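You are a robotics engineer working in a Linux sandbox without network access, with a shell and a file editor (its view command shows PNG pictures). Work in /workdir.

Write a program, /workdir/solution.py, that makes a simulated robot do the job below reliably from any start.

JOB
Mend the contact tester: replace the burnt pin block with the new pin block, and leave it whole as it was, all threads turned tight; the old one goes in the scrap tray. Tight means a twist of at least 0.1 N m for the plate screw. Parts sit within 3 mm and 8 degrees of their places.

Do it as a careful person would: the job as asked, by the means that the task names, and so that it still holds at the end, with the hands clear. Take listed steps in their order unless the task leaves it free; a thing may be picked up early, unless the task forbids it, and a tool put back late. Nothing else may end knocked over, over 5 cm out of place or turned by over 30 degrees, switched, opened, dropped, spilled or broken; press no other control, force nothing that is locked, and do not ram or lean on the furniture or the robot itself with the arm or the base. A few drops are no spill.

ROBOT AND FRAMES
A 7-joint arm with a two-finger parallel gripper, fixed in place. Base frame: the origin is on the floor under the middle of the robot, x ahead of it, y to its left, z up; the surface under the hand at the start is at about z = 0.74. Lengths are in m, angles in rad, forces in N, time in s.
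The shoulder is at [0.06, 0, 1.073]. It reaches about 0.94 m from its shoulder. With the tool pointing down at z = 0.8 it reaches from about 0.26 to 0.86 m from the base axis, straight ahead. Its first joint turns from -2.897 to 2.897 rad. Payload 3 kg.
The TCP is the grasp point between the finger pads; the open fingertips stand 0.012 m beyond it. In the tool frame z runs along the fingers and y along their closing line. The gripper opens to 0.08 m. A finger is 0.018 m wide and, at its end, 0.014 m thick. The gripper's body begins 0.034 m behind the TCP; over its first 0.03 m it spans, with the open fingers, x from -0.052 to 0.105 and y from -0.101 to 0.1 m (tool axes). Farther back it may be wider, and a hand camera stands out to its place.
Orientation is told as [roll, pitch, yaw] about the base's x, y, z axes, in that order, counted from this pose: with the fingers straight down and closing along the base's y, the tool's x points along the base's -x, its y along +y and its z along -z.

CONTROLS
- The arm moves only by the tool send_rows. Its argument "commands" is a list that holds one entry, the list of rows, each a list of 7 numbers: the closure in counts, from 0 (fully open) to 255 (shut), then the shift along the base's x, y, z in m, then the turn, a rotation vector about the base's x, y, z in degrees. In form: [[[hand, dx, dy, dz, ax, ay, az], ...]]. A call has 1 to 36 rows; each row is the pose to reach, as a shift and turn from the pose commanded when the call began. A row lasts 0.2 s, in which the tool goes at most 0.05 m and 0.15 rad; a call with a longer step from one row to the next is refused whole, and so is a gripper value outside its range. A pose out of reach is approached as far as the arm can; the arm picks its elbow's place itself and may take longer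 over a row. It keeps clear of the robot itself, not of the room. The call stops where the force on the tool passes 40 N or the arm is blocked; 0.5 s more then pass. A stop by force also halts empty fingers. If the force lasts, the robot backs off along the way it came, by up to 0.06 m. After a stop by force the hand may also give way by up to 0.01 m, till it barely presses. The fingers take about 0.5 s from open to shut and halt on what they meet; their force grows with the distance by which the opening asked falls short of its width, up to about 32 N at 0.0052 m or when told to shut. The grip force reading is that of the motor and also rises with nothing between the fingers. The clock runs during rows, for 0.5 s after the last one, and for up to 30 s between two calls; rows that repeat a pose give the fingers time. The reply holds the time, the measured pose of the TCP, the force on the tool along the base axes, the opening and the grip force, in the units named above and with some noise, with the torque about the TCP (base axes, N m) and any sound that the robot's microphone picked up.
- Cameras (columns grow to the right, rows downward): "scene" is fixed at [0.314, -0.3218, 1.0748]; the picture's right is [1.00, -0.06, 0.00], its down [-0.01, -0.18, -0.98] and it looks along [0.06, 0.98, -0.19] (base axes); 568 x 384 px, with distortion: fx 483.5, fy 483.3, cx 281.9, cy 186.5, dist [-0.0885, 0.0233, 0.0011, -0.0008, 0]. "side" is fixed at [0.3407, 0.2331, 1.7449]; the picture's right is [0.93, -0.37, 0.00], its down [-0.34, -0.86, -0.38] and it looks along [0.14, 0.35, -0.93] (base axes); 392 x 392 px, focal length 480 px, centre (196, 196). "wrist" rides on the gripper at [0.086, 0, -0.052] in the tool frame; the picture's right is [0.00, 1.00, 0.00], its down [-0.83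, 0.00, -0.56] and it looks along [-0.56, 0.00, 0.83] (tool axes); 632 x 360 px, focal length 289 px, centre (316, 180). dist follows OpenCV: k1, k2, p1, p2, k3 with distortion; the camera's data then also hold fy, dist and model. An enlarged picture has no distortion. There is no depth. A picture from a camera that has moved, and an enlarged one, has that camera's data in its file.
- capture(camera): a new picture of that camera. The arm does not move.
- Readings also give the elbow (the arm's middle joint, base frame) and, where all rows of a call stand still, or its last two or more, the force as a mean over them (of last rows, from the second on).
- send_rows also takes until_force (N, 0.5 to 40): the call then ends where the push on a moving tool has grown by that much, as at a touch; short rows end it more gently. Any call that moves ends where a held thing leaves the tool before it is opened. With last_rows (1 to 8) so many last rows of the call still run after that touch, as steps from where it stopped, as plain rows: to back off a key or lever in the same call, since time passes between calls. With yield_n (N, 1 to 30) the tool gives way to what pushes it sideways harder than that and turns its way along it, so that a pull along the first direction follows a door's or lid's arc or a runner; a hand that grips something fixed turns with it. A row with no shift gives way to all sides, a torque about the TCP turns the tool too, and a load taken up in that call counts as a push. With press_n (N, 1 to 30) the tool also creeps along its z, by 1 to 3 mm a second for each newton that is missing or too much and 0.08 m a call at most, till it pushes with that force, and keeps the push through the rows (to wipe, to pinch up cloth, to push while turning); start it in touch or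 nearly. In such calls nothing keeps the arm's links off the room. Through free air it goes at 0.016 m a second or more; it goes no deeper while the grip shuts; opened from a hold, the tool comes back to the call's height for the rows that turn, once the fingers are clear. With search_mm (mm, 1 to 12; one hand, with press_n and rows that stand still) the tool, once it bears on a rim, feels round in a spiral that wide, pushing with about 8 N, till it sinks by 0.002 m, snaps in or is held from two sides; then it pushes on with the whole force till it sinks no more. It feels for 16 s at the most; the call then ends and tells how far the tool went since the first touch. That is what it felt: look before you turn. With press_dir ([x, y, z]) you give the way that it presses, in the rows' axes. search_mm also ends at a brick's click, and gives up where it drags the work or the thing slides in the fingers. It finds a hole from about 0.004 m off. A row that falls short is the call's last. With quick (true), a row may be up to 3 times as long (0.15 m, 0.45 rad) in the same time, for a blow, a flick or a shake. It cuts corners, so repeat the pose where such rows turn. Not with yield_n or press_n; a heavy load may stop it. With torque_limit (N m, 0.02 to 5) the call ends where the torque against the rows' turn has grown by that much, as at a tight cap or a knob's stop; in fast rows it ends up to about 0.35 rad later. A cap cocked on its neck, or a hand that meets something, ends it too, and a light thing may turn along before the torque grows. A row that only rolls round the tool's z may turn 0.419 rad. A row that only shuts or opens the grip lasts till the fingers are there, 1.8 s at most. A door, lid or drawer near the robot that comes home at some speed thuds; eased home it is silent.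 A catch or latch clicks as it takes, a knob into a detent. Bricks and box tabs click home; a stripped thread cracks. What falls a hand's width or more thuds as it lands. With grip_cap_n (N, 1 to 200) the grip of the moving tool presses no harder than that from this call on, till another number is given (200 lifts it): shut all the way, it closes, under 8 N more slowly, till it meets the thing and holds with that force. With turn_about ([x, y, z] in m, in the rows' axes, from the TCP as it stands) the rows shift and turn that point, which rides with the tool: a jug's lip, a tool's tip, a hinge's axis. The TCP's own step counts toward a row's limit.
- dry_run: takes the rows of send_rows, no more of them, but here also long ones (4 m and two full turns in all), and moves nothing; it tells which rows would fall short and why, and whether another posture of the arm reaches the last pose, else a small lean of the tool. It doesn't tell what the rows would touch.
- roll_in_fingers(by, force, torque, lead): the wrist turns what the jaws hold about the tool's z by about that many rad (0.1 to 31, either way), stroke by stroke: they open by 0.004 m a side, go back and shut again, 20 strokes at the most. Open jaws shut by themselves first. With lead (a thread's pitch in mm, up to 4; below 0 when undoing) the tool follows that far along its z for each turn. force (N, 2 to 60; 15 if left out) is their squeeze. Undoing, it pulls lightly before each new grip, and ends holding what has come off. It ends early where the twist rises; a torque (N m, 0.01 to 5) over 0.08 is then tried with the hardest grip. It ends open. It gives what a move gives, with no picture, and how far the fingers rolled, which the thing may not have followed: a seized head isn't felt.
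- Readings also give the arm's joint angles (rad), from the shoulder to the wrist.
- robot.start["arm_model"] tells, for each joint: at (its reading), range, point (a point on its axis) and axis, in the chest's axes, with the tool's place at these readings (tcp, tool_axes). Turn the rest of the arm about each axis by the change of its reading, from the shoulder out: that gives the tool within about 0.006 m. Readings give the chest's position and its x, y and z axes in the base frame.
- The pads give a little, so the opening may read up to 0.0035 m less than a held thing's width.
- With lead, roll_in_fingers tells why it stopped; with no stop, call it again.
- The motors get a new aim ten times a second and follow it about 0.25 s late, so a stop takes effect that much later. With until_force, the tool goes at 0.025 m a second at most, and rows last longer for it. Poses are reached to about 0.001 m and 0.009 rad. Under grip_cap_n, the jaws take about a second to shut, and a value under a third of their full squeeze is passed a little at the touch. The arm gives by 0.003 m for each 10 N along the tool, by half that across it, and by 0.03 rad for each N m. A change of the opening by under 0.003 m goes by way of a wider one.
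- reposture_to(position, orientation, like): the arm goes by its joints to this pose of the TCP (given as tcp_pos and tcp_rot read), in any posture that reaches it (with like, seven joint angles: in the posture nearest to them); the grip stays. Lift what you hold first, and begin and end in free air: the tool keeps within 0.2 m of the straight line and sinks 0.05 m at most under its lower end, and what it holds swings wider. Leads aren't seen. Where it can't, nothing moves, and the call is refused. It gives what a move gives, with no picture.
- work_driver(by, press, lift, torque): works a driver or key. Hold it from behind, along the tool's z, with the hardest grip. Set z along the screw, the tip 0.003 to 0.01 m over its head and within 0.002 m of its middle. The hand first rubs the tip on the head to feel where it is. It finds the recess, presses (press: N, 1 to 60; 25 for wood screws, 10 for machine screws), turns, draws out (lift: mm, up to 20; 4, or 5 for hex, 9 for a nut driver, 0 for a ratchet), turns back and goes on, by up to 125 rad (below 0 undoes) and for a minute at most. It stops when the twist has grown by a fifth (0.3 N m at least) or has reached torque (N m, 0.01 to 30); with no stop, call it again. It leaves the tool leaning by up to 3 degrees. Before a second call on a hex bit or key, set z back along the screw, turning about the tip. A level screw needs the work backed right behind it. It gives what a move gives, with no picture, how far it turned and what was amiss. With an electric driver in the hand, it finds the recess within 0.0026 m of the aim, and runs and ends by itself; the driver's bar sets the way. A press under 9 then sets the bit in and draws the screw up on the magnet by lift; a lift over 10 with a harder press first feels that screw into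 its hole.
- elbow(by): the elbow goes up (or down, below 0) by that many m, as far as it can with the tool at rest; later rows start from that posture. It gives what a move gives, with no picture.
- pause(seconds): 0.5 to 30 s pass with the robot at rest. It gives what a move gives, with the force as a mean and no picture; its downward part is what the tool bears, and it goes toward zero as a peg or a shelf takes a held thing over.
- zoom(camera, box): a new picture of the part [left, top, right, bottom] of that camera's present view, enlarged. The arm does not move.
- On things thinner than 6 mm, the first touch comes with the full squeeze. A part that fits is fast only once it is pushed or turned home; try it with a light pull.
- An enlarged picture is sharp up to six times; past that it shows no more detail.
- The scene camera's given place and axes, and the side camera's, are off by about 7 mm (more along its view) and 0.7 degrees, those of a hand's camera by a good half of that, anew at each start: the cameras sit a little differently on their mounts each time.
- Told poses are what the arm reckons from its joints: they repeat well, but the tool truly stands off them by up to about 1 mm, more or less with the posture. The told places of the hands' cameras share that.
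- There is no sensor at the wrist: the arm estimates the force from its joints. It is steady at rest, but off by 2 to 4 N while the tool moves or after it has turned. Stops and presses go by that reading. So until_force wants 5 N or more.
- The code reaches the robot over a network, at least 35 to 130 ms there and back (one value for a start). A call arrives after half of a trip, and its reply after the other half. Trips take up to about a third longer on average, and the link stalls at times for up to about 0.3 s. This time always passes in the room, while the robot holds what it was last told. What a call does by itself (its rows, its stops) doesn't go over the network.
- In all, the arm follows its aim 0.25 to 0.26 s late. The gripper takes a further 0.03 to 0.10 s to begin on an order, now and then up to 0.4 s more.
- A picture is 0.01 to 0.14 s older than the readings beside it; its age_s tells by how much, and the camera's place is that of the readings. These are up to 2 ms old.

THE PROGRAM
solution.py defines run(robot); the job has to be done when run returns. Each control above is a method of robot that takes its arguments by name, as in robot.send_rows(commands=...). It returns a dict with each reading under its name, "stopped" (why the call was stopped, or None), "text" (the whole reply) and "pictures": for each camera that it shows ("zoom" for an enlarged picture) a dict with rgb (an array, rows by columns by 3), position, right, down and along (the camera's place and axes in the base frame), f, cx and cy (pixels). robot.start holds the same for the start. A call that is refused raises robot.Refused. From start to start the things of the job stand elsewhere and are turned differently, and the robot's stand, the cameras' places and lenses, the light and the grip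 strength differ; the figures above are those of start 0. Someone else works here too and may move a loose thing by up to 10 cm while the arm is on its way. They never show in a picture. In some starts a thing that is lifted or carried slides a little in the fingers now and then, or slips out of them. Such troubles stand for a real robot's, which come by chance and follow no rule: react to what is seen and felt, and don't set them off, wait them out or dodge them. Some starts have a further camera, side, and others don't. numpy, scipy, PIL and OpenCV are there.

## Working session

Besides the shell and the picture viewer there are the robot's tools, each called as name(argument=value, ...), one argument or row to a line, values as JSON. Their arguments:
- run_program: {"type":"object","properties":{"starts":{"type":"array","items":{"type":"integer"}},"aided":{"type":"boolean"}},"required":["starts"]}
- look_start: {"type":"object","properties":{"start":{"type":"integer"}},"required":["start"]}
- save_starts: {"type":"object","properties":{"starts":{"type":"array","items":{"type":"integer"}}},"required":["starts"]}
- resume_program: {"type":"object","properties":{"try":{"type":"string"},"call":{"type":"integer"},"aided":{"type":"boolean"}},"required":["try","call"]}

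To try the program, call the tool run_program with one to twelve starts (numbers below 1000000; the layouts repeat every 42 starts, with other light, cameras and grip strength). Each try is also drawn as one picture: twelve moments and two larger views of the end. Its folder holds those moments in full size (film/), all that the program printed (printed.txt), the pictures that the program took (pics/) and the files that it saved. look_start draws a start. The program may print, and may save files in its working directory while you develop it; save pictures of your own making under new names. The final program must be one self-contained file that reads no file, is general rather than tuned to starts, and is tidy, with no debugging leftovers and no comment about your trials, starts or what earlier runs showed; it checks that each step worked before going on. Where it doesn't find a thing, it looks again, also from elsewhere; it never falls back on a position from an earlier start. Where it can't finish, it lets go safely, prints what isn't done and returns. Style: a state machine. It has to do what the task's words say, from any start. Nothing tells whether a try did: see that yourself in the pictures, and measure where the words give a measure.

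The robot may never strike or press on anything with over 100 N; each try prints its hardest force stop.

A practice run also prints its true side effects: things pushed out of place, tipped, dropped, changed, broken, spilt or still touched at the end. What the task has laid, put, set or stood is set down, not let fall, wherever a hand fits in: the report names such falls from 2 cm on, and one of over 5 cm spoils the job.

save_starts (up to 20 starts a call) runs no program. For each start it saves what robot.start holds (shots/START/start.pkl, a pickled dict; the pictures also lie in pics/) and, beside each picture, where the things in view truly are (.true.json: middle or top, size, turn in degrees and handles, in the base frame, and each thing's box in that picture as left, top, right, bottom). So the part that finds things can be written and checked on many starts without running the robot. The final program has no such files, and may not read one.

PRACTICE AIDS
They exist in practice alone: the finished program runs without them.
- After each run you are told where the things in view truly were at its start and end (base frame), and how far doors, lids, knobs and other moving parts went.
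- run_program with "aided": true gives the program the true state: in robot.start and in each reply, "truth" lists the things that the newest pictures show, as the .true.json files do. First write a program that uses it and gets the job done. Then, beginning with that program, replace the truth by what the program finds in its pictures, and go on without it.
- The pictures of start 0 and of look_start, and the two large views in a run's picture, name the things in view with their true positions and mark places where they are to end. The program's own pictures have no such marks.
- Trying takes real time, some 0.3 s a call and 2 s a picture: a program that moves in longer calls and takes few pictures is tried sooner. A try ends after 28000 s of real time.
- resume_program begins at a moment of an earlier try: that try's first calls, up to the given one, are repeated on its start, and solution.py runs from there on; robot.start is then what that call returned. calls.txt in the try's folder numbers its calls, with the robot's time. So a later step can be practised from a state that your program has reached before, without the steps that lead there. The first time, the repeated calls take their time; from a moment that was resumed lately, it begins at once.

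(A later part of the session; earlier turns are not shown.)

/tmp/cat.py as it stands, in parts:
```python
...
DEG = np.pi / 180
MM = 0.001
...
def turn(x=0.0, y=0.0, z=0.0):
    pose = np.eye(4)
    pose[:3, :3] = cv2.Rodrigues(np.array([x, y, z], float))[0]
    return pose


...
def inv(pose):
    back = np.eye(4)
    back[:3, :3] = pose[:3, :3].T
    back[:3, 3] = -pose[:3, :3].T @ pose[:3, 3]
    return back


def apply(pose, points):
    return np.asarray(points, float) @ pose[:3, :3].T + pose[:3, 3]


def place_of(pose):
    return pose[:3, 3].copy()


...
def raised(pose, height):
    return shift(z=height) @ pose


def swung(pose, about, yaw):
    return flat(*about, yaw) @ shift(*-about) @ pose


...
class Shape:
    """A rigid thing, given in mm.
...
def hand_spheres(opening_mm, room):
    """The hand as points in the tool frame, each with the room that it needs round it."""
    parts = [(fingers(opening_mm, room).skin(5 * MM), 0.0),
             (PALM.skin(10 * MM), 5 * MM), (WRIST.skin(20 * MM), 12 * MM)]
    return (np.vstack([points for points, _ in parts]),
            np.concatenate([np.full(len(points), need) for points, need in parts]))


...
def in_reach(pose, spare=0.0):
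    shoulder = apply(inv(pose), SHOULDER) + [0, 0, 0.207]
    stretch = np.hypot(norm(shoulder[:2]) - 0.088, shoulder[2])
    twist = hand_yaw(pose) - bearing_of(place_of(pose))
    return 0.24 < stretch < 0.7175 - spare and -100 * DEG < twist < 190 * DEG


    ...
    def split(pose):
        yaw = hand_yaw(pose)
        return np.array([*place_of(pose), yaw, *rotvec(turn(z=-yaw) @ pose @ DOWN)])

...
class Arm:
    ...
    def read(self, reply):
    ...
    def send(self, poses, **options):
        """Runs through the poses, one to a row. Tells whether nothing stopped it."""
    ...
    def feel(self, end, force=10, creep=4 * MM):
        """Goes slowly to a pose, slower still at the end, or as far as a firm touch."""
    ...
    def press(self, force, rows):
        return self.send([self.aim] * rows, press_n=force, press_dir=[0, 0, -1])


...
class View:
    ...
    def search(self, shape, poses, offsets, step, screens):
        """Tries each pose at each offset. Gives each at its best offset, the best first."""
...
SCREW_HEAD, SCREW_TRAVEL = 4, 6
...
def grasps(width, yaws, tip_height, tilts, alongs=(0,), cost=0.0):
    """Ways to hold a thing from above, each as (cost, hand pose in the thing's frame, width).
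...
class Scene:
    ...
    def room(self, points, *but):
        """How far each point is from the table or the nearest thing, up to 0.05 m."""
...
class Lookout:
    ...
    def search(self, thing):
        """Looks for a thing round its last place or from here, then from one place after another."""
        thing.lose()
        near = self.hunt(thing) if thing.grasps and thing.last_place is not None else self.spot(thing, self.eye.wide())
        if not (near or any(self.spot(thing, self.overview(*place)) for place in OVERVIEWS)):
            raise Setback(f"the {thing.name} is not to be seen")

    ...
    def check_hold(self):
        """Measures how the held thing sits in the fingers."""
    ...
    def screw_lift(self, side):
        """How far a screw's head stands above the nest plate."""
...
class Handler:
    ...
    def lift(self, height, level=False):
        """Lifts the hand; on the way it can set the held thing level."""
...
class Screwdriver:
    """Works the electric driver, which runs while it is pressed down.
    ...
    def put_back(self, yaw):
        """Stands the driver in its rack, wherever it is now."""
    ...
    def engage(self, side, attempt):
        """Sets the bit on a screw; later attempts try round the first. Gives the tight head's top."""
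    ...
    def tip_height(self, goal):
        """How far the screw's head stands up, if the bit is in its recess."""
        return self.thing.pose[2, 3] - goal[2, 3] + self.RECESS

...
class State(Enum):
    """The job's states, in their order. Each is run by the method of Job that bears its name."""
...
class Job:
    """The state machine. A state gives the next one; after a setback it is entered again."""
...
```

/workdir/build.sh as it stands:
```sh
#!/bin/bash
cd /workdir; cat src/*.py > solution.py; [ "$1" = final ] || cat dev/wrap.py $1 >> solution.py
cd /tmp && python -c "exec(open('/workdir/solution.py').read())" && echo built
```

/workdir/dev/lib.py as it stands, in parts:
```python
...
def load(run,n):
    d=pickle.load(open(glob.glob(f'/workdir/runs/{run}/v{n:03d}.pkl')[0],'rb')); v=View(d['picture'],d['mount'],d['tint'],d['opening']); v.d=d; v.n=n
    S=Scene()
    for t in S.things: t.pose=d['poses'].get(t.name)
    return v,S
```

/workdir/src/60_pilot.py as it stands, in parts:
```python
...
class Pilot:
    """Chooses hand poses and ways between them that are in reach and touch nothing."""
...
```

```bash
cd /workdir; for s in 0 2; do ./L 020_$s "STATE" | awk '{printf "%s %s; ", $1,$2}'; echo; done; python - <<'E'
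import re,numpy as np
for s in range(4):
    L=open(f'runs/020_start{s}/log.txt').read().split('\n')
    i0=[i for i,l in enumerate(L) if 'STATE TIGHTEN' in l][0]
    out=[];prev=False
    for i in range(i0,len(L)-1):
        if 'press_n' in L[i]:
            m=re.match(r'\s*([\d.]+)\s+\[(.*?)\].*F \[(.*?)\] T([-\d.]+) o([\d.]+)(.*)',L[i+1])
            out.append('%.1f/%s/%.0f%s'%(float(m[2].split()[2]),m[4],float(m[3].split()[2]),m[6].strip()[:40]));prev=True
        elif '>' in L[i] and prev: print(s,' '.join(out)); out=[];prev=False
E
```

```text
3.2 FIND_TESTER; 7.6 MAP_TABLE; 28.4 CALIBRATE; 51.1 FIND_NEW_BLOCK; 119.9 UNDO_SCREWS; 142.9 UNDO_SCREWS; 171.9 STOW_DRIVER; 176.8 CHECK_LOOSE; 236.6 SET_TO_DRIVE; 272.1 TAKE_APART; 309.6 TAKE_APART; 346.0 TAKE_APART; 383.8 TAKE_APART; 419.3 SCRAP_BURNT_BLOCK; 457.5 PUT_TOGETHER; 494.5 PUT_TOGETHER; 531.3 PUT_TOGETHER; 565.8 PUT_TOGETHER; 599.4 PUT_TOGETHER; 658.4 TIGHTEN_SCREWS; 683.0 TIGHTEN_SCREWS; 750.6 RETURN_DRIVER; 757.8 INSPECT; 
3.7 FIND_TESTER; 9.0 MAP_TABLE; 32.5 CALIBRATE; 59.1 FIND_NEW_BLOCK; 133.2 UNDO_SCREWS; 157.8 UNDO_SCREWS; 187.2 STOW_DRIVER; 192.2 CHECK_LOOSE; 280.9 SET_TO_DRIVE; 318.7 TAKE_APART; 357.9 TAKE_APART; 395.5 TAKE_APART; 436.6 TAKE_APART; 473.1 SCRAP_BURNT_BLOCK; 508.8 PUT_TOGETHER; 589.4 PUT_TOGETHER; 626.0 PUT_TOGETHER; 663.4 PUT_TOGETHER; 698.1 PUT_TOGETHER; 765.6 TIGHTEN_SCREWS; 786.4 TIGHTEN_SCREWS; 882.7 RETURN_DRIVER; 890.5 INSPECT; 
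0 294.5/0.09/3 294.2/0.10/7 293.2/0.12/8 292.1/0.12/6 291.3/0.10/8 290.2/0.13/7 289.0/0.16/8 287.4/0.24/8 286.9/0.07/7 286.3/-0.03/6 285.6/-0.04/11 285.1/-0.06/6 284.4/-0.06/10 283.7/0.01/12 282.8/-0.07/10 283.1/-0.20/2 281.6/-0.02/16 282.0/-0.05/2 281.5/-0.12/11 280.8/-0.10/6 280.5/-0.16/5 278.7/-0.11/6 278.3/-0.08/8 278.7/-0.19/3stopped in row 2: the force on the tool 
0 284.8/0.12/2 284.3/0.10/7 283.3/0.13/8 282.0/0.13/8 281.1/0.15/8 280.2/0.14/7 279.1/0.18/8 278.0/0.66/7 278.1/-0.01/-1 278.1/0.10/12 279.1/0.19/6 278.0/0.16/-0stopped in row 1: the force on the tool 
1 293.8/0.03/2 293.1/0.07/6 291.8/0.12/7 290.5/0.08/6 289.4/0.02/6 288.1/-0.02/6 286.5/0.32/7 285.9/0.28/8 285.0/0.34/8 284.3/0.38/8 283.6/0.14/8 283.2/0.38/10 282.8/0.42/8 282.3/0.50/6 281.6/0.64/8 281.7/-0.02/6 281.0/-0.01/9 280.0/-0.11/11 279.5/-0.01/7 278.2/0.08/-4stopped in row 2: the force on the tool 
1 285.1/0.00/2 284.5/0.05/6 283.5/0.05/7 282.4/0.04/8 281.0/0.06/8 280.0/0.04/7 278.9/0.07/8 278.5/0.14/6 279.7/0.10/1stopped in row 1: the force on the tool 
2 294.5/-0.05/2 294.3/0.01/6 293.5/0.06/6 292.5/0.12/7 291.4/0.01/6 290.0/0.01/8 288.9/0.13/6 287.2/0.55/9 288.2/0.12/13 287.1/-0.05/9 287.0/0.48/6 287.5/-0.03/8 287.2/0.04/1 286.3/0.23/7 286.0/0.47/6 286.4/0.09/7 285.8/-0.02/4 284.5/0.09/6 283.9/0.23/8 283.1/0.51/8 283.4/0.06/4 282.8/0.01/12 281.6/0.71/10 281.7/0.07/9 280.3/0.00/8 279.9/0.23/5 280.0/0.10/8 279.3/0.11/0 278.9/0.04/1stopped in row 2: the force on the tool 
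2 284.2/0.21/3 283.6/0.10/6 282.5/0.03/7 281.4/0.14/7 280.2/0.05/7 279.1/0.02/7 279.2/0.12/10 278.4/0.66/9 278.9/0.11/-1stopped in row 2: the force on the tool 
3 295.9/0.06/3 295.4/-0.01/7 294.3/-0.04/8 293.1/0.09/7 292.3/0.06/8 291.3/0.19/8 290.2/0.25/10 288.7/0.41/6 288.5/0.09/12 287.0/0.02/7 285.8/0.29/8 284.5/0.52/8 283.3/0.11/6 282.5/0.28/6 281.2/0.38/9 280.4/0.21/8 279.1/0.42/6 279.3/0.06/8 278.1/-0.17/5 276.9/-0.04/9 275.5/0.28/5 276.1/-0.13/1stopped in row 1: the force on the tool 
3 280.8/-0.10/3 280.2/0.05/8 279.0/0.08/8 278.1/-0.09/8 277.0/-0.11/8 276.2/0.07/8 274.9/-0.12/8 275.3/-0.23/-0stopped in row 2: the force on the tool 
```

View /workdir/runs/020_start0/film.png

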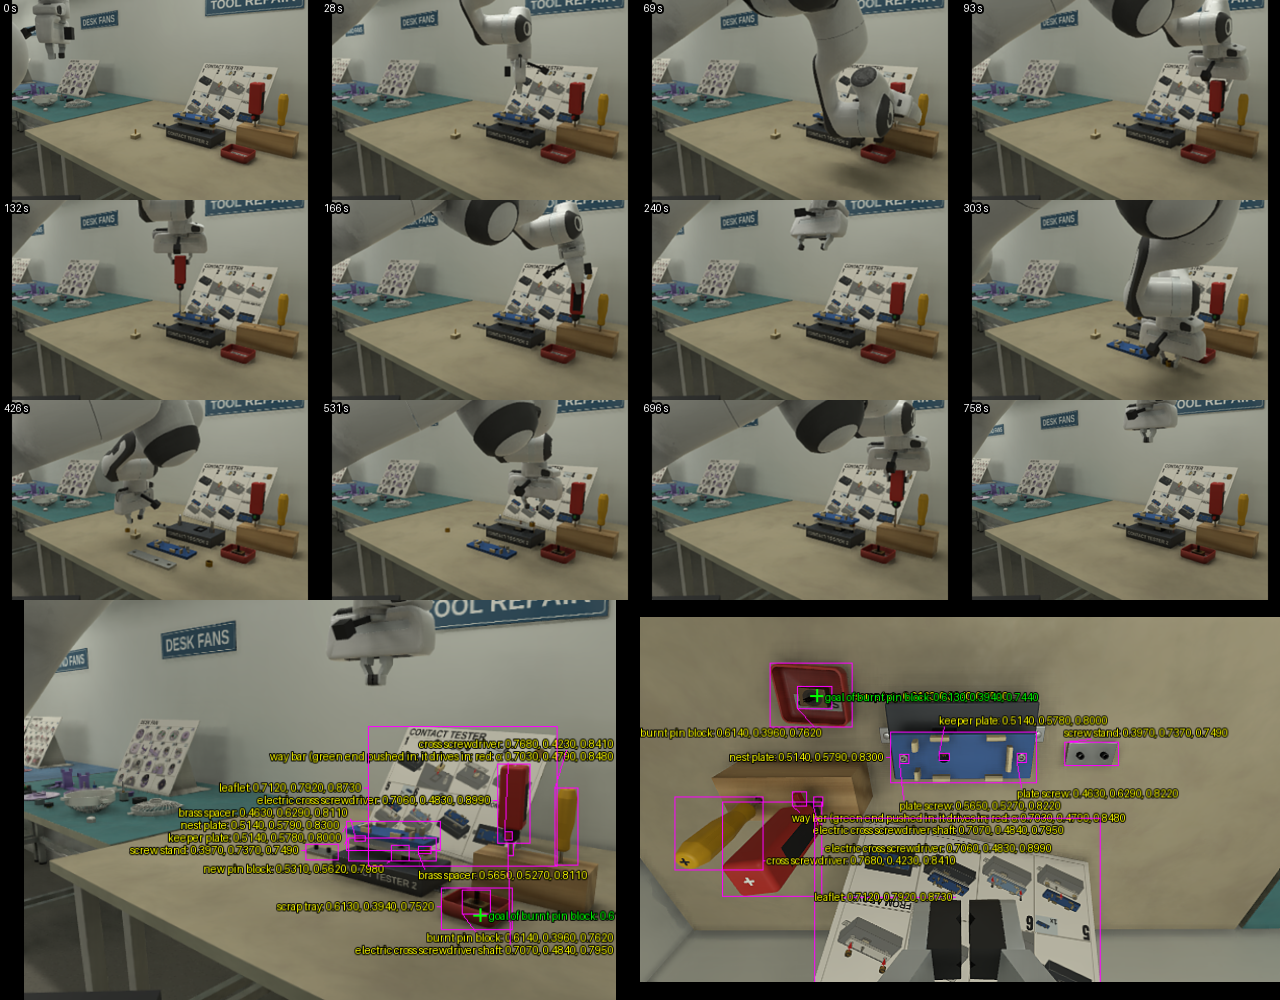

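```bash
cd /workdir
cat > dev/x2.py <<'E'

def _tight(self, side, attempt):
    arm, goal = self.arm, self.engage(side, attempt)
    arm.feel(raised(goal, (SCREW_TRAVEL + 1) * MM) @ inv(arm.hold), 8, creep=10 * MM)
    arm.press(self.TOUCH, 6)
    self.tip_height(goal); stops = 0
    for _ in range(8):
        tip = place_of(self.thing.pose)
        poses = [swung(arm.aim, tip, -k * (0.1 if side > 0 else 0.25) * DEG) for k in range(1, 21)]
        if not arm.send(poses, press_n=self.RUN, press_dir=[0, 0, -1], torque_limit=0.2 if side > 0 else 0.25): stops += 1
        self.tip_height(goal)
        if stops == 3: break
    self.handler.lift(25 * MM)
    self.lookout.check_hold()
Screwdriver.tighten = _tight
Job.find_new_block = lambda s: State.UNDO_SCREWS
Job.take_apart = lambda s: State.TIGHTEN_SCREWS
def _rd(s):
    s.driver.put_back(s.driver.first_yaw); [s.lookout.screw_lift(k) for k in s.SIDES]; return State.DONE
Job.return_driver = _rd
E
./build.sh dev/x2.py; for s in 0 1 2 3; do ./L 020_$s "SCREW_LIFT|SETBACK" | tr '\n' ';'; echo; done; ./M 020_1 700 790 "^ *[0-9.]+ [A-Z]" | grep -v TIP_H | tail -32
```

```text
built
 174.8 SCREW_LIFT 0.006415045598918256; 176.8 SCREW_LIFT 0.006356377675663105; 753.2 SCREW_LIFT 0.0008027848849804231; 755.1 SCREW_LIFT 0.000668120640504144;
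 186.4 SCREW_LIFT 0.00610603784285324; 188.3 SCREW_LIFT 0.005621653410125327; 549.3 SETBACK the second spacer is no longer in the fingers; 760.1 SETBACK the electric driver is not in its rack; 860.3 SCREW_LIFT -0.00016104387510618157; 862.4 SCREW_LIFT -0.00018297586722360037;
 189.9 SCREW_LIFT 0.005610045985496637; 192.2 SCREW_LIFT 0.006054604946957642; 885.5 SCREW_LIFT -2.3065265096100518e-05; 887.8 SCREW_LIFT -6.661835691690321e-05;
 197.5 SCREW_LIFT 0.006151566818226595; 199.6 SCREW_LIFT 0.006304660635742976; 707.7 SCREW_LIFT 0.00026872597406513155; 709.8 SCREW_LIFT 0.00015489019970327256;
 703.2 TIGHTEN_SCREWS => STATE TIGHTEN_SCREWS cpu1.5
 705.8 PIC 82 f289 bias [ 1. -0.3 0.1]
 705.8 FIT 82 electric driver 0.74 [-70.7 0.1 126.5] y-75.2 l[-0.4 -0.5]
 705.8 HOLD electric driver [-4.5 -0. -7.9] [ 0.3 0.5 -0.1] origin [-2.9 -1.1 -8.5]
 722.3 TIGHTEN_SCREWS => STATE RETURN_DRIVER
 727.1 PIC 83 f289 bias [1. 0. 0.]
 727.1 FIT 83 electric driver 0.76 [203.1 71.2 85.2] y-89.4 l[ 0.7 -0.2]
 727.1 HOLD electric driver [-0.1 0. -0. ] [-0. 0.3 0. ] origin [ 0.7 0.2 -0.3]
 737.7 LOWER ('electric driver', '[202.8 69.9 53.5] y-89.8 l[0. 0.1]')
 757.3 PIC 84 f289 bias [ 1.1 -0.2 -0.1]
 760.1 PIC 85 f289 bias [ 0.6 -0.3 -0. ]
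 760.1 FIT 84 driver rack 0.93 [202.7 69.8 0.1] y-0.1 l[0. 0.]
 760.1 FIT 85 driver rack 0.92 [202.5 69.6 0.1] y0.1 l[0. 0.]
 760.1 FIT 85 electric driver 0.42 [201.9 69.2 6.1] y-164.2 l[-0.9 1.8]
 760.1 SETBACK the electric driver is not in its rack
 762.8 PIC 86 f315 bias [ 0.5 -0.3 0.5]
 766.2 PIC 87 f307 bias [ 0.8 -0.4 -0.1]
 770.0 PIC 88 f350 bias [ 0.6 -0.1 -0.1]
 770.0 RUN ('HUNT 0.89', '[201.7 69. 5.8] y-43.0 l[-1.4 1.3]') cpu8.3
 784.8 PIC 89 f358 bias [ 0.7 -0.2 -0.1]
 788.2 PIC 90 f317 bias [ 0.8 -0.1 -0.2]
```

run_program(
  starts=[37,39,28],
)

```text
start 37: the program ran to its end; ended at 299 s after 143 calls; force stops 0; side effects: none; picture: runs/021_start37/film.png
truly, at the start (base frame, m): new pin block middle [0.346, 0.375, 0.758], turned -100.0 degrees; keeper plate middle [0.514, 0.436, 0.8], turned -45.0 degrees; brass spacer middle [0.463, 0.487, 0.811], turned -45.0 degrees; nest plate middle [0.514, 0.436, 0.831], turned -45.0 degrees; plate screw middle [0.463, 0.487, 0.822], turned -45.0 degrees; plate screw middle [0.565, 0.385, 0.822], turned -45.0 degrees; burnt pin block middle [0.531, 0.42, 0.798], turned -45.0 degrees; scrap tray top [0.613, 0.252, 0.744], turned -49.0 degrees; electric cross screwdriver middle [0.706, 0.342, 0.899], turned -45.0 degrees; scrap tray middle [0.613, 0.252, 0.752], turned -49.0 degrees; way bar (green end pushed in: it drives in; red: o middle [0.703, 0.339, 0.848], slid to 0.005 (shut -0.005, open 0.005); electric cross screwdriver shaft middle [0.707, 0.342, 0.795], turned to 0.0 degrees (shut 0.0, open 360.0); cross screwdriver middle [0.768, 0.282, 0.841], turned -45.0 degrees; leaflet middle [0.586, 0.611, 0.873], turned -48.0 degrees
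truly, at the end (base frame, m): new pin block middle [0.346, 0.375, 0.758], turned -100.0 degrees; keeper plate middle [0.514, 0.436, 0.8], turned -45.0 degrees; brass spacer middle [0.463, 0.487, 0.811], turned -45.0 degrees; nest plate middle [0.514, 0.436, 0.83], turned -45.0 degrees; plate screw middle [0.463, 0.487, 0.822], turned 166.0 degrees; plate screw middle [0.565, 0.385, 0.822], turned 3.0 degrees; burnt pin block middle [0.531, 0.42, 0.798], turned -45.0 degrees; scrap tray top [0.613, 0.252, 0.744], turned -49.0 degrees; screw stand middle [0.397, 0.595, 0.749], turned -45.0 degrees; leaflet middle [0.586, 0.611, 0.873], turned -48.0 degrees; electric cross screwdriver middle [0.706, 0.342, 0.899], turned -52.0 degrees; electric cross screwdriver shaft middle [0.706, 0.343, 0.795], turned to 2895.2 degrees (shut 0.0, open 360.0); scrap tray middle [0.613, 0.252, 0.752], turned -49.0 degrees; cross screwdriver middle [0.768, 0.282, 0.841], turned -45.0 degrees
truly, parts that move: way bar (green end pushed in: it drives in; red: o slides from -5 (shut) to 5 (open) mm: 5 at the start, -5 to 5 on the way, 5 at the end; electric cross screwdriver shaft turns from 0 (shut) to 360 (open) degrees: 0 at the start, 0 to 8012.3 on the way, 2895.2 at the end
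The contact tester is mended.
sim 299 real 255 cpu 15 pics 30

start 39: the program ran to its end; ended at 351 s after 171 calls; force stops 3, the hardest at 40 N; side effects: none; picture: runs/021_start39/film.png
truly, at the start (base frame, m): new pin block middle [0.5, 0.549, 0.758], turned 113.0 degrees; keeper plate middle [0.585, 0.578, 0.8], turned -45.0 degrees; brass spacer middle [0.534, 0.629, 0.811], turned -45.0 degrees; nest plate middle [0.585, 0.578, 0.831], turned -45.0 degrees; plate screw middle [0.534, 0.629, 0.822], turned -45.0 degrees; plate screw middle [0.636, 0.527, 0.822], turned -45.0 degrees; burnt pin block middle [0.601, 0.561, 0.798], turned -45.0 degrees; scrap tray top [0.674, 0.435, 0.744], turned -134.0 degrees; scrap tray middle [0.674, 0.435, 0.752], turned -134.0 degrees; electric cross screwdriver middle [0.777, 0.483, 0.899], turned -45.0 degrees; screw stand middle [0.468, 0.737, 0.749], turned -45.0 degrees; way bar (green end pushed in: it drives in; red: o middle [0.773, 0.48, 0.848], slid to 0.005 (shut -0.005, open 0.005)
truly, at the end (base frame, m): new pin block middle [0.5, 0.549, 0.758], turned 113.0 degrees; keeper plate middle [0.585, 0.578, 0.8], turned -45.0 degrees; brass spacer middle [0.534, 0.629, 0.811], turned -45.0 degrees; nest plate middle [0.585, 0.578, 0.83], turned -45.0 degrees; plate screw middle [0.534, 0.629, 0.822], turned -138.0 degrees; plate screw middle [0.636, 0.527, 0.822], turned -9.0 degrees; burnt pin block middle [0.601, 0.561, 0.798], turned -45.0 degrees; scrap tray top [0.674, 0.435, 0.744], turned -134.0 degrees; screw stand middle [0.468, 0.737, 0.749], turned -45.0 degrees; scrap tray middle [0.674, 0.435, 0.752], turned -134.0 degrees; electric cross screwdriver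 middle [0.78, 0.483, 0.899], turned 83.0 degrees; way bar (green end pushed in: it drives in; red: o middle [0.784, 0.483, 0.848], slid to 0.005 (shut -0.005, open 0.005); leaflet middle [0.824, 0.77, 0.873], turned -48.0 degrees; cross screwdriver middle [0.838, 0.423, 0.841], turned -45.0 degrees
truly, parts that move: way bar (green end pushed in: it drives in; red: o slides from -5 (shut) to 5 (open) mm: 5 at the start, -5 to 5 on the way, 5 at the end; electric cross screwdriver shaft turns from 0 (shut) to 360 (open) degrees: 0 at the start, 0 to 8872.2 on the way, 1884 at the end
The contact tester is mended.
sim 351 real 298 cpu 16 pics 34

start 28: the program ran to its end; ended at 302 s after 145 calls; force stops 0; side effects: none; picture: runs/021_start28/film.png
truly, at the start (base frame, m): new pin block middle [0.525, 0.005, 0.758], turned 178.0 degrees; keeper plate middle [0.722, -0.005, 0.8], turned -90.0 degrees; brass spacer middle [0.722, 0.067, 0.811], turned -90.0 degrees; brass spacer middle [0.722, -0.077, 0.811], turned -90.0 degrees; nest plate middle [0.722, -0.005, 0.831], turned -90.0 degrees; plate screw middle [0.722, 0.067, 0.822], turned -90.0 degrees; plate screw middle [0.722, -0.077, 0.822], turned -90.0 degrees; burnt pin block middle [0.722, -0.028, 0.798], turned -90.0 degrees; scrap tray top [0.615, 0.012, 0.744], turned 103.0 degrees; scrap tray middle [0.615, 0.012, 0.752], turned 103.0 degrees; screw stand middle [0.752, 0.19, 0.749], turned -90.0 degrees
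truly, at the end (base frame, m): new pin block middle [0.525, 0.005, 0.758], turned 178.0 degrees; keeper plate middle [0.722, -0.005, 0.8], turned -90.0 degrees; brass spacer middle [0.722, 0.067, 0.811], turned -90.0 degrees; brass spacer middle [0.722, -0.077, 0.811], turned -90.0 degrees; nest plate middle [0.722, -0.005, 0.83], turned -90.0 degrees; plate screw middle [0.722, 0.067, 0.822], turned -50.0 degrees; plate screw middle [0.722, -0.077, 0.822], turned -49.0 degrees; burnt pin block middle [0.722, -0.028, 0.798], turned -90.0 degrees; scrap tray top [0.615, 0.012, 0.744], turned 103.0 degrees; scrap tray middle [0.615, 0.012, 0.752], turned 103.0 degrees; screw stand middle [0.752, 0.19, 0.749], turned -90.0 degrees; leaflet middle [0.962, 0.001, 0.873], turned -99.0 degrees; electric cross screwdriver middle [0.79, -0.208, 0.899], turned -96.0 degrees; way bar (green end pushed in: it drives in; red: o middle [0.786, -0.207, 0.848], slid to 0.005 (shut -0.005, open 0.005); electric cross screwdriver shaft middle [0.792, -0.207, 0.795], turned to 4358.6 degrees (shut 0.0, open 360.0); cross screwdriver middle [0.792, -0.294, 0.841], turned -90.0 degrees
truly, parts that move: way bar (green end pushed in: it drives in; red: o slides from -5 (shut) to 5 (open) mm: 5 at the start, -5 to 5 on the way, 5 at the end; electric cross screwdriver shaft turns from 0 (shut) to 360 (open) degrees: 0 at the start, -0.1 to 9649.2 on the way, 4358.6 at the end
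The contact tester is mended.
sim 302 real 254 cpu 14 pics 31
```

```bash
cd /workdir && cat > dev/tw.py <<'E'
import re,sys
for s in sys.argv[1:]:
    L=open('/workdir/runs/%s/log.txt'%s.replace('_','_start')).read().split('\n')
    i0=[i for i,l in enumerate(L) if 'STATE TIGHTEN' in l][0]
    for i in range(i0,len(L)-1):
        if 'press_n' in L[i]:
            m=re.match(r'\s*([\d.]+)\s+\[(.*?)\] (y\S+).*F \[(.*?)\] T([-\d.]+) o([\d.]+)(.*)',L[i+1])
            print(s,'dt%.1f'%(float(m[1])-float(L[i].split()[0])),re.sub(' +',' ',m[2]),m[3],'F',re.sub(' +',' ',m[4]),'T',m[5],m[7].strip()[:110])
        if re.search('HOLD|SCREW_LIFT|TIP_H|SETBACK',L[i]): print('   ',re.sub(' +',' ',L[i])[:100])
E
python dev/tw.py 021_37 021_39 021_28
```

```text
     238.6 HOLD electric driver [-0.1 -0. -0.4] [-0.1 0.2 -0. ] origin [ 0.7 0.4 -0.4]
021_37 dt1.7 -72.6 1.3 293.6 y105.3 F 0.6 0. 2.4 T -0.06 
     243.9 TIP_HEIGHT ('6.34', '[-72.1 0.2 95.7] y-74.7 l[0. 0.]', -0.06) cpu0.0
021_37 dt5.8 -73. 2.2 286.7 y100.2 F 1.6 0.2 8.9 T 0.11 
     249.7 TIP_HEIGHT ('-0.56', '[-72.2 1.9 88.8] y-79.7 l[ 0.3 -0.1]', 0.11) cpu0.0
021_37 dt1.4 -73. 2. 285.4 y100.4 F  0.9 0.4 -3.2 T 0.05 stopped in row 2: the torque grew by the amount asked; the commanded pose is now the measured one
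     251.1 TIP_HEIGHT ('-1.86', '[-73.2 1.6 87.5] y-79.6 l[0.2 0.2]', 0.05) cpu0.0
021_37 dt1.2 -73.8 2.4 285.1 y100.6 F  0.5 -0.7 -2.3 T 0.01 stopped in row 4: the torque grew by the amount asked; the commanded pose is now the measured one
     252.3 TIP_HEIGHT ('-2.16', '[-73.3 1.7 87.2] y-79.3 l[0.2 0. ]', 0.01) cpu0.0
021_37 dt1.2 -74.8 2.9 284.5 y101.0 F  2. -1.3 -0.7 T -0.05 stopped in row 4: the torque grew by the amount asked; the commanded pose is now the measured one
     253.5 TIP_HEIGHT ('-2.76', '[-73.7 2.7 86.6] y-79.0 l[ 0.3 -0.2]', -0.05) cpu0.0
     256.9 HOLD electric driver [-0.1 -0.1 -1.3] [ 0.3 0.3 -0. ] origin [ 0.8 -1. -1.3]
     262.3 HOLD electric driver [ 0.1 0. -0.5] [ 0.1 0. -0. ] origin [ 0.1 -0.2 -0.5]
     296.9 SCREW_LIFT 0.00022334652378430686 cpu0.2
     299.1 SCREW_LIFT 0.00030686631947307585 cpu0.1
     296.1 HOLD electric driver [ 0.2 -0. -0.1] [-0. -0.2 -0. ] origin [-0.3 0.1 0.2]
021_39 dt1.7 -72. -0.8 285.4 y120.2 F -0.4 -0.4 2.  T -0.20 
     301.6 TIP_HEIGHT ('7.28', '[-71.5 -0.1 96.7] y-59.8 l[ 0.1 -0.1]', -0.2) cpu0.0
021_39 dt4.6 -71.6 -0.4 280.6 y115.0 F -0.4 0.6 8.1 T 0.00 
     306.2 TIP_HEIGHT ('2.48', '[-71.9 0.3 91.9] y-64.8 l[0.1 0.1]', 0.0) cpu0.0
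021_39 dt1.8 -71.6 -0.5 278.7 y114.4 F  0.8 -3.1 6.9 T 0.07 stopped in row 7: the force on the tool passed its limit at 40 N (the readings are from after the stop); the c
     308.0 TIP_HEIGHT ('0.58', '[-71.7 0.5 90. ] y-65.5 l[0.2 0.1]', 0.07) cpu0.0
021_39 dt3.1 -72.3 -1.3 279.5 y113.4 F 1.4 0. 1.3 T -0.06 stopped in row 11: the force on the tool passed its limit at 40 N (the readings are from after the stop); the 
     311.1 TIP_HEIGHT ('1.41', '[-72.8 2.2 90.8] y-66.6 l[0.9 0.2]', -0.06) cpu0.0
021_39 dt2.2 -72.8 -0.7 279.5 y112.1 F -0.2 -0.8 -0.3 T -0.11 stopped in row 9: the force on the tool passed its limit at 40 N (the readings are from after the stop); the c
     313.3 TIP_HEIGHT ('1.42', '[-73.2 3.1 90.8] y-67.9 l[1. 0.2]', -0.11) cpu0.0
     316.6 HOLD electric driver [0. 0. 0.1] [-0. 1. 0.] origin [ 2.8 0.1 -1.6]
     322.1 HOLD electric driver [-0.1 0. 0.1] [0. 0. 0.] origin [ 0.1 -0.1 -0. ]
     348.8 SCREW_LIFT 0.00030378297004596266 cpu0.2
     351.0 SCREW_LIFT 0.0003329361424897481 cpu0.1
     237.2 HOLD electric driver [ 0. 0. -1.] [0.1 0.2 0. ] origin [ 0.8 -0.3 -1. ]
021_28 dt1.7 -72.3 1.3 293.7 y105.1 F  0.5 -0.7 2.2 T 0.04 
     242.8 TIP_HEIGHT ('7.93', '[-71.6 1.3 97.3] y-74.8 l[ 0.3 -0. ]', 0.04) cpu0.0
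021_28 dt4.6 -72.4 1.5 289.4 y100.0 F  0.6 -0.1 5.7 T -0.02 
     247.4 TIP_HEIGHT ('3.63', '[-71.8 1.4 93. ] y-79.9 l[ 0.2 -0. ]', -0.02) cpu0.0
021_28 dt2.7 -73. 1.5 286.9 y98.1 F -1.4 0.3 2.2 T 0.01 stopped in row 10: the torque grew by the amount asked; the commanded pose is now the measured one
     250.1 TIP_HEIGHT ('1.13', '[-72.1 1.8 90.5] y-81.8 l[ 0.4 -0.1]', 0.01) cpu0.0
021_28 dt1.5 -73.3 2.2 285.8 y97.7 F  0.5 0.1 -0.3 T 0.05 stopped in row 5: the torque grew by the amount asked; the commanded pose is now the measured one
     251.6 TIP_HEIGHT ('0.03', '[-72. 2.4 89.4] y-82.2 l[ 0.3 -0.2]', 0.05) cpu0.0
021_28 dt1.7 -74.2 2.1 285.6 y96.9 F  0.5 -1. -0.7 T 0.14 stopped in row 6: the torque grew by the amount asked; the commanded pose is now the measured one
     253.3 TIP_HEIGHT ('-0.16', '[-72. 3.6 89.2] y-83.0 l[ 0.7 -0.5]', 0.14) cpu0.0
     256.7 HOLD electric driver [-0.8 -0.1 -2.7] [-0. 1.3 -0. ] origin [ 3.7 0. -2.7]
     262.3 HOLD electric driver [ 0.6 -0. 0.3] [-0.1 -0.4 -0. ] origin [-0.7 0.5 0.3]
     299.4 SCREW_LIFT 0.00029684022460929604 cpu0.2
     301.6 SCREW_LIFT 0.0008962266395083907 cpu0.1
```

```bash
cd /workdir && sed -i "s/'STATE TIGHTEN'/'STATE TAKE_APART'/; s/if re.search('HOLD|/if re.search('HOLD elec|/; s/\[:110\]/[:48]/" dev/tw.py; for s in 37 39 28; do python dev/tw.py 021_$s | head -13; done; ./L 021_39 CHOOSE | tail -2
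```

```text
     218.1 HOLD electric driver [ 1.1 0. -0.3] [-0.5 -0.2 -0. ] origin [ 0.3 1.6 -0.3]
021_37 dt1.8  71.4 1.2 294.9 y90.0 F -0.2 -0.6 2.4 T 0.05 
     223.6 TIP_HEIGHT ('6.56', '[72.3 0.2 96. ] y-89.9 l[ 0.1 -0.3]', 0.05) cpu0.0
021_37 dt4.8  72. 1.7 289.9 y89.1 F  0.5 -0.8 -2.8 T 0.15 stopped in row 15: the torque grew by the amount
     228.4 TIP_HEIGHT ('1.56', '[71.9 1. 91. ] y-90.9 l[0.2 0. ]', 0.15) cpu0.0
021_37 dt2.3  71.6 2.7 288.5 y89.0 F  1.8 -1.7 -0.6 T 0.19 stopped in row 8: the torque grew by the amount 
     230.7 TIP_HEIGHT ('0.16', '[70.7 2.4 89.6] y-91.0 l[0.3 0.2]', 0.19) cpu0.0
021_37 dt1.5  70.9 3.2 288.  y89.0 F  1.1 -1.9 -3.  T -0.07 stopped in row 5: the torque grew by the amount 
     232.2 TIP_HEIGHT ('-0.34', '[70.8 3. 89.1] y-91.0 l[0.4 0. ]', -0.07) cpu0.0
     235.5 HOLD electric driver [ 0. -0.3 -0.8] [ 0.4 0.5 -0. ] origin [ 1.6 -1.5 -0.8]
     238.6 HOLD electric driver [-0.1 -0. -0.4] [-0.1 0.2 -0. ] origin [ 0.7 0.4 -0.4]
021_37 dt1.7 -72.6 1.3 293.6 y105.3 F 0.6 0. 2.4 T -0.06 
     243.9 TIP_HEIGHT ('6.34', '[-72.1 0.2 95.7] y-74.7 l[0. 0.]', -0.06) cpu0.0
     266.1 HOLD electric driver [ 0.3 -0.2 -1.6] [-0. -0.3 -0. ] origin [-0.6 -0.2 -1.1]
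021_39 dt1.8  71.6 0.5 294.8 y104.9 F 0.5 0.5 3.  T 0.04 
     271.5 TIP_HEIGHT ('7.44', '[72.4 -0.5 96.8] y-75.1 l[-0.1 -0.1]', 0.04) cpu0.0
021_39 dt4.5  72. -0.2 290.6 y102.9 F -0.6 -0.4 8.5 T -0.15 
     276.0 TIP_HEIGHT ('3.24', '[71.9 -0.2 92.6] y-77.0 l[0.2 0.1]', -0.15) cpu0.0
021_39 dt4.6  71.2 0.5 285.8 y101.8 F 1.1 0.5 8.1 T 0.43 
     280.6 TIP_HEIGHT ('-1.56', '[72. 1.1 87.8] y-78.2 l[ 0.4 -0.1]', 0.43) cpu0.0
021_39 dt1.9  70.8 0.7 283.9 y101.7 F -0.7 -1.3 -3.  T 0.02 stopped in row 5: the torque grew by the amount 
     282.5 TIP_HEIGHT ('-3.46', '[71.4 1.3 85.9] y-78.3 l[ 0.4 -0.1]', 0.02) cpu0.0
021_39 dt2.6  71.2 1.9 282.4 y101.5 F -0.7 0. -0.9 T -0.05 stopped in row 9: the torque grew by the amount 
     285.1 TIP_HEIGHT ('-4.94', '[71.9 4.6 84.5] y-78.5 l[ 1. -0.1]', -0.05) cpu0.0
021_39 dt4.5  69.1 2.4 279.2 y101.5 F  1.3 -0.6 -4.1 T 0.02 stopped in row 14: the torque grew by the amount
     289.6 TIP_HEIGHT ('-8.12', '[70.8 6.2 81.3] y-78.6 l[ 1.3 -0.4]', 0.02) cpu0.0
     215.9 HOLD electric driver [ 0.5 -0.2 0. ] [ 0.2 -0.2 -0. ] origin [-0.4 -0.7 0. ]
021_28 dt1.7  71.6 1.3 294.3 y105.2 F 0.8 0.2 2.9 T -0.04 
     221.3 TIP_HEIGHT ('5.93', '[72. 0.3 95.3] y-74.8 l[0. 0.]', -0.04) cpu0.0
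021_28 dt4.6  71.2 1.5 289.2 y103.3 F -0.5 1.7 6.7 T -0.14 
     225.9 TIP_HEIGHT ('0.83', '[72.4 0.7 90.2] y-76.6 l[ 0.1 -0.2]', -0.14) cpu0.0
021_28 dt1.8  71.4 1.9 287.7 y103.6 F  1.1 1.5 -2.6 T -0.08 stopped in row 5: the torque grew by the amount 
     227.7 TIP_HEIGHT ('-0.67', '[71.6 1.5 88.7] y-76.4 l[0.2 0. ]', -0.08) cpu0.0
021_28 dt1.3  71.2 2.9 287.1 y104.1 F  2.9 1.6 -3.3 T -0.10 stopped in row 4: the torque grew by the amount 
     229.0 TIP_HEIGHT ('-1.27', '[71.9 2.4 88.1] y-75.9 l[ 0.2 -0.1]', -0.1) cpu0.0
021_28 dt1.7  70.3 2.5 285.9 y104.4 F  0. 1.7 -5.3 T -0.08 stopped in row 6: the torque grew by the amount 
     230.7 TIP_HEIGHT ('-2.47', '[71.5 3.2 86.9] y-75.6 l[ 0.5 -0.2]', -0.08) cpu0.0
     234.1 HOLD electric driver [-0.1 -0.3 -1.5] [-0. 0.4 -0.1] origin [ 1.3 -0.1 -1.5]
     237.2 HOLD electric driver [ 0. 0. -1.] [0.1 0.2 0. ] origin [ 0.8 -0.3 -1. ]
 193.1 CHOOSE_GRASP (array([ 0., 0., 199.]), (179.0), (32.0), (0.042, 0.056))
 246.3 CHOOSE_GRASP (array([ 0., 0., 199.]), (179.0), (27.0), (0.042, 0.056))
```

```bash
cd /workdir && ./M 020_1 737 757; ./M 020_1 770 865 "^ *[0-9.]+ [A-OQ-Z]"; ./M 020_1 535 600 "^ *[0-9.]+ [A-OQ-Z]|left"; ./M 020_2 508 590 "^ *[0-9.]+ [A-OQ-Z]|left"
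```

```text
 737.7 [203.1 68.9 242.3] y90.1 l[20.3 0.2] F [ 0.9 0.7 -3.1] T-0.03 o41.9 
 737.7 LOWER ('electric driver', '[202.8 69.9 53.5] y-89.8 l[0. 0.1]')
 737.7 > [202.5 68.9 200.8] y90.1 l[20.3 0. ] 15 {'uf': 12} gap35
 741.2 [202.8 69.4 200.4] y90.1 l[20.2 0. ] F [ 0.3 0.6 -3.4] T0.11 o41.9 
 741.2 > [201.8 69.7 200.8] y15.1 l[ 5.3 -19.6] 15 {'uf': 12} gap35
 744.8 [201.4 69.6 201.3] y15.3 l[ 5.4 -19.6] F [ 1.1 0.6 -5.8] T0.01 o41.9 
 744.8 > [201.8 69.7 194.3] y15.1 l[ 5.3 -19.6] 10 {'uf': 8} gap35
 747.3 [201.3 69.8 195.7] y15.3 l[ 5.4 -19.6] F [ 0.1 2.3 -0.3] T0.03 o41.9 
 747.3 > [201.3 69.8 195.7] y15.3 l[ 5.4 -19.6] 2 gap80
 748.5 [201.4 69.3 195.8] y15.3 l[ 5.1 -19.3] F [-2.4 -1. 1.5] T0.08 o79.9 
 748.5 > [201.3 69.7 198.7] y15.3 l[ 5.3 -19.6] 5 {'uf': 12} gap80
 750.0 [201.7 69.3 197.4] y15.3 l[ 5. -19.3] F [ 0.4 -0.3 0.2] T0.02 o79.9 
 750.0 > [201.3 69.7 255.7] y15.3 l[ 5.3 -19.6] 13 {'uf': 12} gap80
 753.1 [201.4 69.6 255.6] y15.3 l[ 5.2 -19.8] F [1.3 0.9 1. ] T-0.02 o79.9 
 753.1 > [253.5 -18.6 266.4] y120.1 l[20.6 11.9] 18 gap80
 770.0 RUN ('HUNT 0.89', '[201.7 69. 5.8] y-43.0 l[-1.4 1.3]') cpu8.3
 792.0 RIGHT_WAY_ROUND ('0.88', '[201.3 68.9 5.5] y137.9 l[-1.4 1.4]')
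 799.0 FIT 92 driver rack 0.94 [202.6 69.6 0.1] y-0.0 l[0. 0.]
 799.0 FIT 93 driver rack 0.90 [202.5 69.5 0.1] y0.1 l[0. 0.]
 799.0 FIT 93 electric driver 0.85 [202.2 69.7 5.7] y136.7 l[-1. 1.1]
 799.0 LOCATE ('[201.7 69.5 5.6] y136.9 l[-1.1 1.3]', None, '[202.6 69.6 0.1] y0.0 l[0. 0.]')
 799.0 CHOOSE_GRASP (array([ 0., 0., 199.]), (0.0), (35.0), (0.042, 0.056))
 827.1 FIT 94 driver rack 0.88 [202.9 69.6 0.1] y-0.1 l[0. 0.]
 827.1 FIT 95 driver rack 0.89 [202.6 69.8 0.1] y0.1 l[0. 0.]
 827.1 FIT 95 electric driver 0.88 [202.6 71.2 5.8] y89.9 l[0.6 0.9]
 827.1 LOCATE ('[201.8 70.7 5.6] y-179.7 l[0.2 1.3]', None, '[202.7 69.7 0.1] y0.0 l[0. 0.]')
 827.1 CHOOSE_GRASP (array([ 0., 0., 199.]), (-91.0), (40.0), (0.042, 0.056))
 857.4 FIT 96 driver rack 0.92 [202.6 69.5 0.1] y-0.0 l[0. 0.]
 857.4 FIT 97 driver rack 0.90 [202.3 69.8 0.1] y0.1 l[0. 0.]
 857.4 FIT 97 electric driver 0.87 [203.5 71.7 5.8] y97.4 l[ 1.4 -0.3]
 857.4 LOCATE ('[202.9 71.4 5.7] y97.7 l[ 1.3 -0.1]', 'red', '[202.4 69.7 0.1] y0.0 l[0. 0.]')
 857.4 RETURN_DRIVER => STATE INSPECT cpu12.2
 860.3 FIT 98 plate screw 0.87 [71.9 0. 87.8] y0.0 l[0. 0.]
 860.3 SCREW_LIFT -0.00016104387510618157
 862.4 FIT 99 plate screw 0.76 [-71.9 -0. 87.8] y0.0 l[0. 0.]
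 862.4 SCREW_LIFT -0.00018297586722360037
 864.9 INSPECT => STATE DONE
 536.4 FIT 65 first spacer 0.91 [72.1 0.4 64. ] y0.0 l[0. 0.]
 536.4 CHOOSE_GRASP (array([ 0. , 0. , 13.5]), (89.0), (0.0), (0.02, 0.034))
 539.0 FIT 66 second spacer 0.84 [-140. -110.3 -0.2] y0.0 l[0. 0.]
 549.3 [-140.4 -110.6 43.6] y89.8 l[-0.1 0.3] F [ 1.7 -0.2 1.4] T0.01 o13.0 stopped in row 7: the held thing left the tool; the commanded pose is now 
 549.3 SETBACK the second spacer is no longer in the fingers
 560.4 RUN ('HUNT 0.85', '[-139.5 -110.8 -0.3] y145.6 l[-0.3 -0.2]') cpu4.2
 578.1 RIGHT_WAY_ROUND ('0.82', '[-139.6 -110.4 -0.4] y-34.4 l[ 0.7 -0.4]')
 578.1 CHOOSE_GRASP (array([ 0. , 0. , 13.5]), (134.0), (0.0), (0.02, 0.034))
 582.4 FIT 73 second spacer 0.86 [-139.5 -110.7 -0.4] y-27.3 l[ 0.7 -0.4]
 597.0 FIT 74 second spacer 0.77 [-71.5 0.5 125.2] y-44.8 l[-0.8 -0.1]
 597.0 HOLD second spacer [-0.2 0. -0.6] [0. 0.2 0. ] origin [-0.1 0. -0.6]
 508.8 FIT 55 new pin block 0.79 [23.2 0.5 40. ] y0.1 l[0. 0.]
 508.8 CHOOSE_GRASP (array([-4. , -0. , 13.2]), (179.0), (0.0), (0.04, 0.054))
 513.0 FIT 56 keeper plate 0.14 [ 1. -283. -0.8] y5.5 l[0. 0.]
 527.6 RUN ('HUNT 0.95', '[ -42.1 -339.8 -1.8] y5.7 l[-0.2 0. ]') cpu7.3
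 549.0 RIGHT_WAY_ROUND ('0.83', '[ -41.9 -339.8 -0.9] y5.7 l[-0.6 -0. ]')
 549.0 CHOOSE_GRASP (array([-4. , -0. , 13.2]), (179.0), (0.0), (0.04, 0.054))
 551.3 FIT 63 keeper plate 0.99 [ -41.8 -340. -0.9] y5.7 l[-0.6 -0. ]
 567.9 FIT 64 keeper plate 0.83 [ -0.8 0.3 115.7] y0.2 l[ 0. -0.2]
 567.9 HOLD keeper plate [-0.2 -0.1 -0.2] [ 0. -0.1 -0. ] origin [-0.3 -0.1 -0.2]
 583.2 LOWER ('keeper plate', '[-0.3 0.4 56.3] y0.1 l[0.3 0.3]')
 589.4 FIT 65 keeper plate 0.93 [-0.1 0.5 56. ] y0.0 l[0. 0.]
 589.4 CHOOSE_GRASP (array([ 0. , 0. , 13.5]), (89.0), (0.0), (0.02, 0.034))
```

```bash
cd /workdir/dev; cat > t10.py <<'E'
import lib
from lib import *
v,S=load('019_start38',52)
class A: held=None
P=Pilot(S,A())
th=S.fresh
for name,palm in [('box',lib.PALM),('taper',Shape(bulk=[(-20,20,-101,101,-55,-35),(-25,25,-103,103,-105,-55),(-32,32,-55,55,-105,-55),(-52,-29,-40,40,-85,-42),(76,112,-14,14,-84,-45),(29,90,-6,6,-100,-68)]))]:
    lib.PALM=palm; hand_spheres.cache_clear()
    res=[]
    pts,need=hand_spheres(36,1)
    for yaw,sg in((90,-1),(270,1)):
      for tilt,roll,spin,al,tip in product(range(25,56,5),range(-30,31,5),range(-30,31,10),(11,),(7,)):
        c,g,w=next(grasps(24,(yaw,),tip,(sg*tilt,),(al,)))
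        p=th.pose@g@turn(x=roll*DEG)@turn(z=spin*DEG)
        if in_reach(p,2*MM):
            r=S.room(apply(p,pts),th)-need
            res.append((r.min()/MM,np.hypot(roll,spin),yaw,tilt,roll,spin,al,pts[r.argmin()]/MM, apply(inv(S.base.pose)@p,pts[r.argmin()])/MM))
    res.sort(key=lambda r:-r[0]); print(name)
    for r in res[:8]: print('%.1f %.0f'%r[:2],*r[2:])
E
python t10.py; ls ../runs/020_start0/film | head -20 | tr '\n' ' '
```

```text
box
-18.2 15 90 35 -15 0 11 [-52.  -30.  -50.6] [32.86 41.77 24.64]
-18.5 25 270 35 -15 -20 11 [ 29.   -72.86 -65.  ] [164.04  90.82  55.86]
-18.8 18 90 35 -15 10 11 [-52.  20. -42.] [74.5  41.24 25.28]
-19.7 14 90 35 -10 10 11 [  0. 102. -35.] [165.63  72.9   54.6 ]
-19.8 22 270 35 -10 -20 11 [ 29. 102. -35.] [-2.6  26.16 25.15]
-20.5 14 90 40 -10 10 11 [  0. 102. -35.] [165.86  70.29  50.58]
-20.7 18 90 40 -15 10 11 [-52.  30. -42.] [84.26 38.91 20.08]
-21.1 14 90 35 -10 -10 11 [-52.  -40.  -50.6] [36.74 35.01 23.9 ]
taper
-14.5 22 270 35 -10 -20 11 [ 20. 101. -35.] [-5.25 32.94 30.54]
-16.0 25 270 35 -15 -20 11 [112.  14. -45.] [114.2    2.58 -11.69]
-18.2 15 90 35 -15 0 11 [-52.  -30.  -50.6] [32.86 41.77 24.64]
-18.8 18 90 35 -15 10 11 [-52.  20. -42.] [74.5  41.24 25.28]
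-19.0 20 270 35 0 -20 11 [ 20. 101. -35.] [-13.14  40.97  18.45]
-19.3 14 90 35 -10 10 11 [  0. 101. -35.] [164.65  73.07  54.56]
-19.4 34 270 35 -15 -30 11 [ 20. 101. -35.] [10.65 19.86 25.61]
-20.0 14 90 40 -10 10 11 [-52.    0.  -50.6] [57.48 39.43 25.02]
00_0s.png 01_28s.png 02_69s.png 03_93s.png 04_132s.png 05_166s.png 06_240s.png 07_303s.png 08_426s.png 09_531s.png 10_696s.png 11_758s.png 
```

```bash
cd /workdir/dev; sed -i 's/range(25,56,5),range(-30,31,5),range(-30,31,10),(11,),(7,)/range(12,40,3),range(-30,31,5),(-10,0,10),(15,18,21),(7,11)/; s/roll,spin,al,pts/roll,spin,al,tip,pts/' t10.py; python t10.py; cd ..; python - <<'E'
import cv2,numpy as np
a=[cv2.imread(f'runs/020_start0/film/{n}.png') for n in ('03_93s','07_303s','08_426s','11_758s')]
print(a[0].shape)
E
```

```text
box
-15.1 10 90 27 -10 0 21 11 [-29. 102. -35.] [168.2   57.76  59.24]
-15.4 18 90 27 -15 10 21 11 [-52. -40. -42.] [17.01 44.62 29.34]
-15.4 18 90 30 -15 10 18 11 [-52. -20. -42.] [36.18 43.23 29.56]
-16.1 18 90 33 -15 10 15 11 [-52. -10. -42.] [45.68 43.91 27.87]
-16.3 11 90 27 -5 -10 18 11 [ -29. -102.  -35.] [-23.46  43.66  26.74]
-16.9 18 90 30 -15 10 21 11 [-52. -30. -42.] [26.72 42.35 28.13]
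-17.0 11 90 30 -5 -10 15 11 [-29.    92.29 -35.  ] [164.72  80.65  57.37]
-17.0 11 90 30 -5 -10 18 11 [-29.    92.29 -35.  ] [164.93  77.65  57.34]
taper
-11.9 11 90 27 -5 -10 18 11 [-52. -40. -42.] [41.67 31.86 33.08]
-11.9 11 90 27 -5 -10 21 11 [-52. -40. -42.] [41.88 28.87 33.06]
-13.5 10 90 27 -10 0 21 11 [-52. -40. -42.] [28.61 35.61 31.54]
-14.7 14 90 27 -10 -10 21 11 [-52. -40. -42.] [38.53 30.07 30.27]
-15.4 18 90 27 -15 10 21 11 [-52. -40. -42.] [17.01 44.62 29.34]
-15.4 11 90 30 -5 -10 15 11 [-52. -40. -42.] [41.51 34.54 29.56]
-15.4 18 90 30 -15 10 18 11 [-52. -20. -42.] [36.18 43.23 29.56]
-15.5 11 90 30 -5 -10 18 11 [-52. -40. -42.] [41.73 31.54 29.54]
(400, 640, 3)
```

```bash
cd /workdir; python - <<'E'
import cv2,numpy as np
def c(f,x,y,w=160): 
    a=cv2.imread(f); return cv2.resize(a[y:y+w,x:x+w],(400,400),interpolation=cv2.INTER_CUBIC)
r='runs/020_start0/film/'
im=np.hstack([c(r+'06_240s.png',350,0),c(r+'08_426s.png',180,110),c(r+'01_28s.png',330,30)])
cv2.imwrite('pics/a.png',np.clip(im*1.5,0,255).astype(np.uint8))
E
```

```text
(no output)
```

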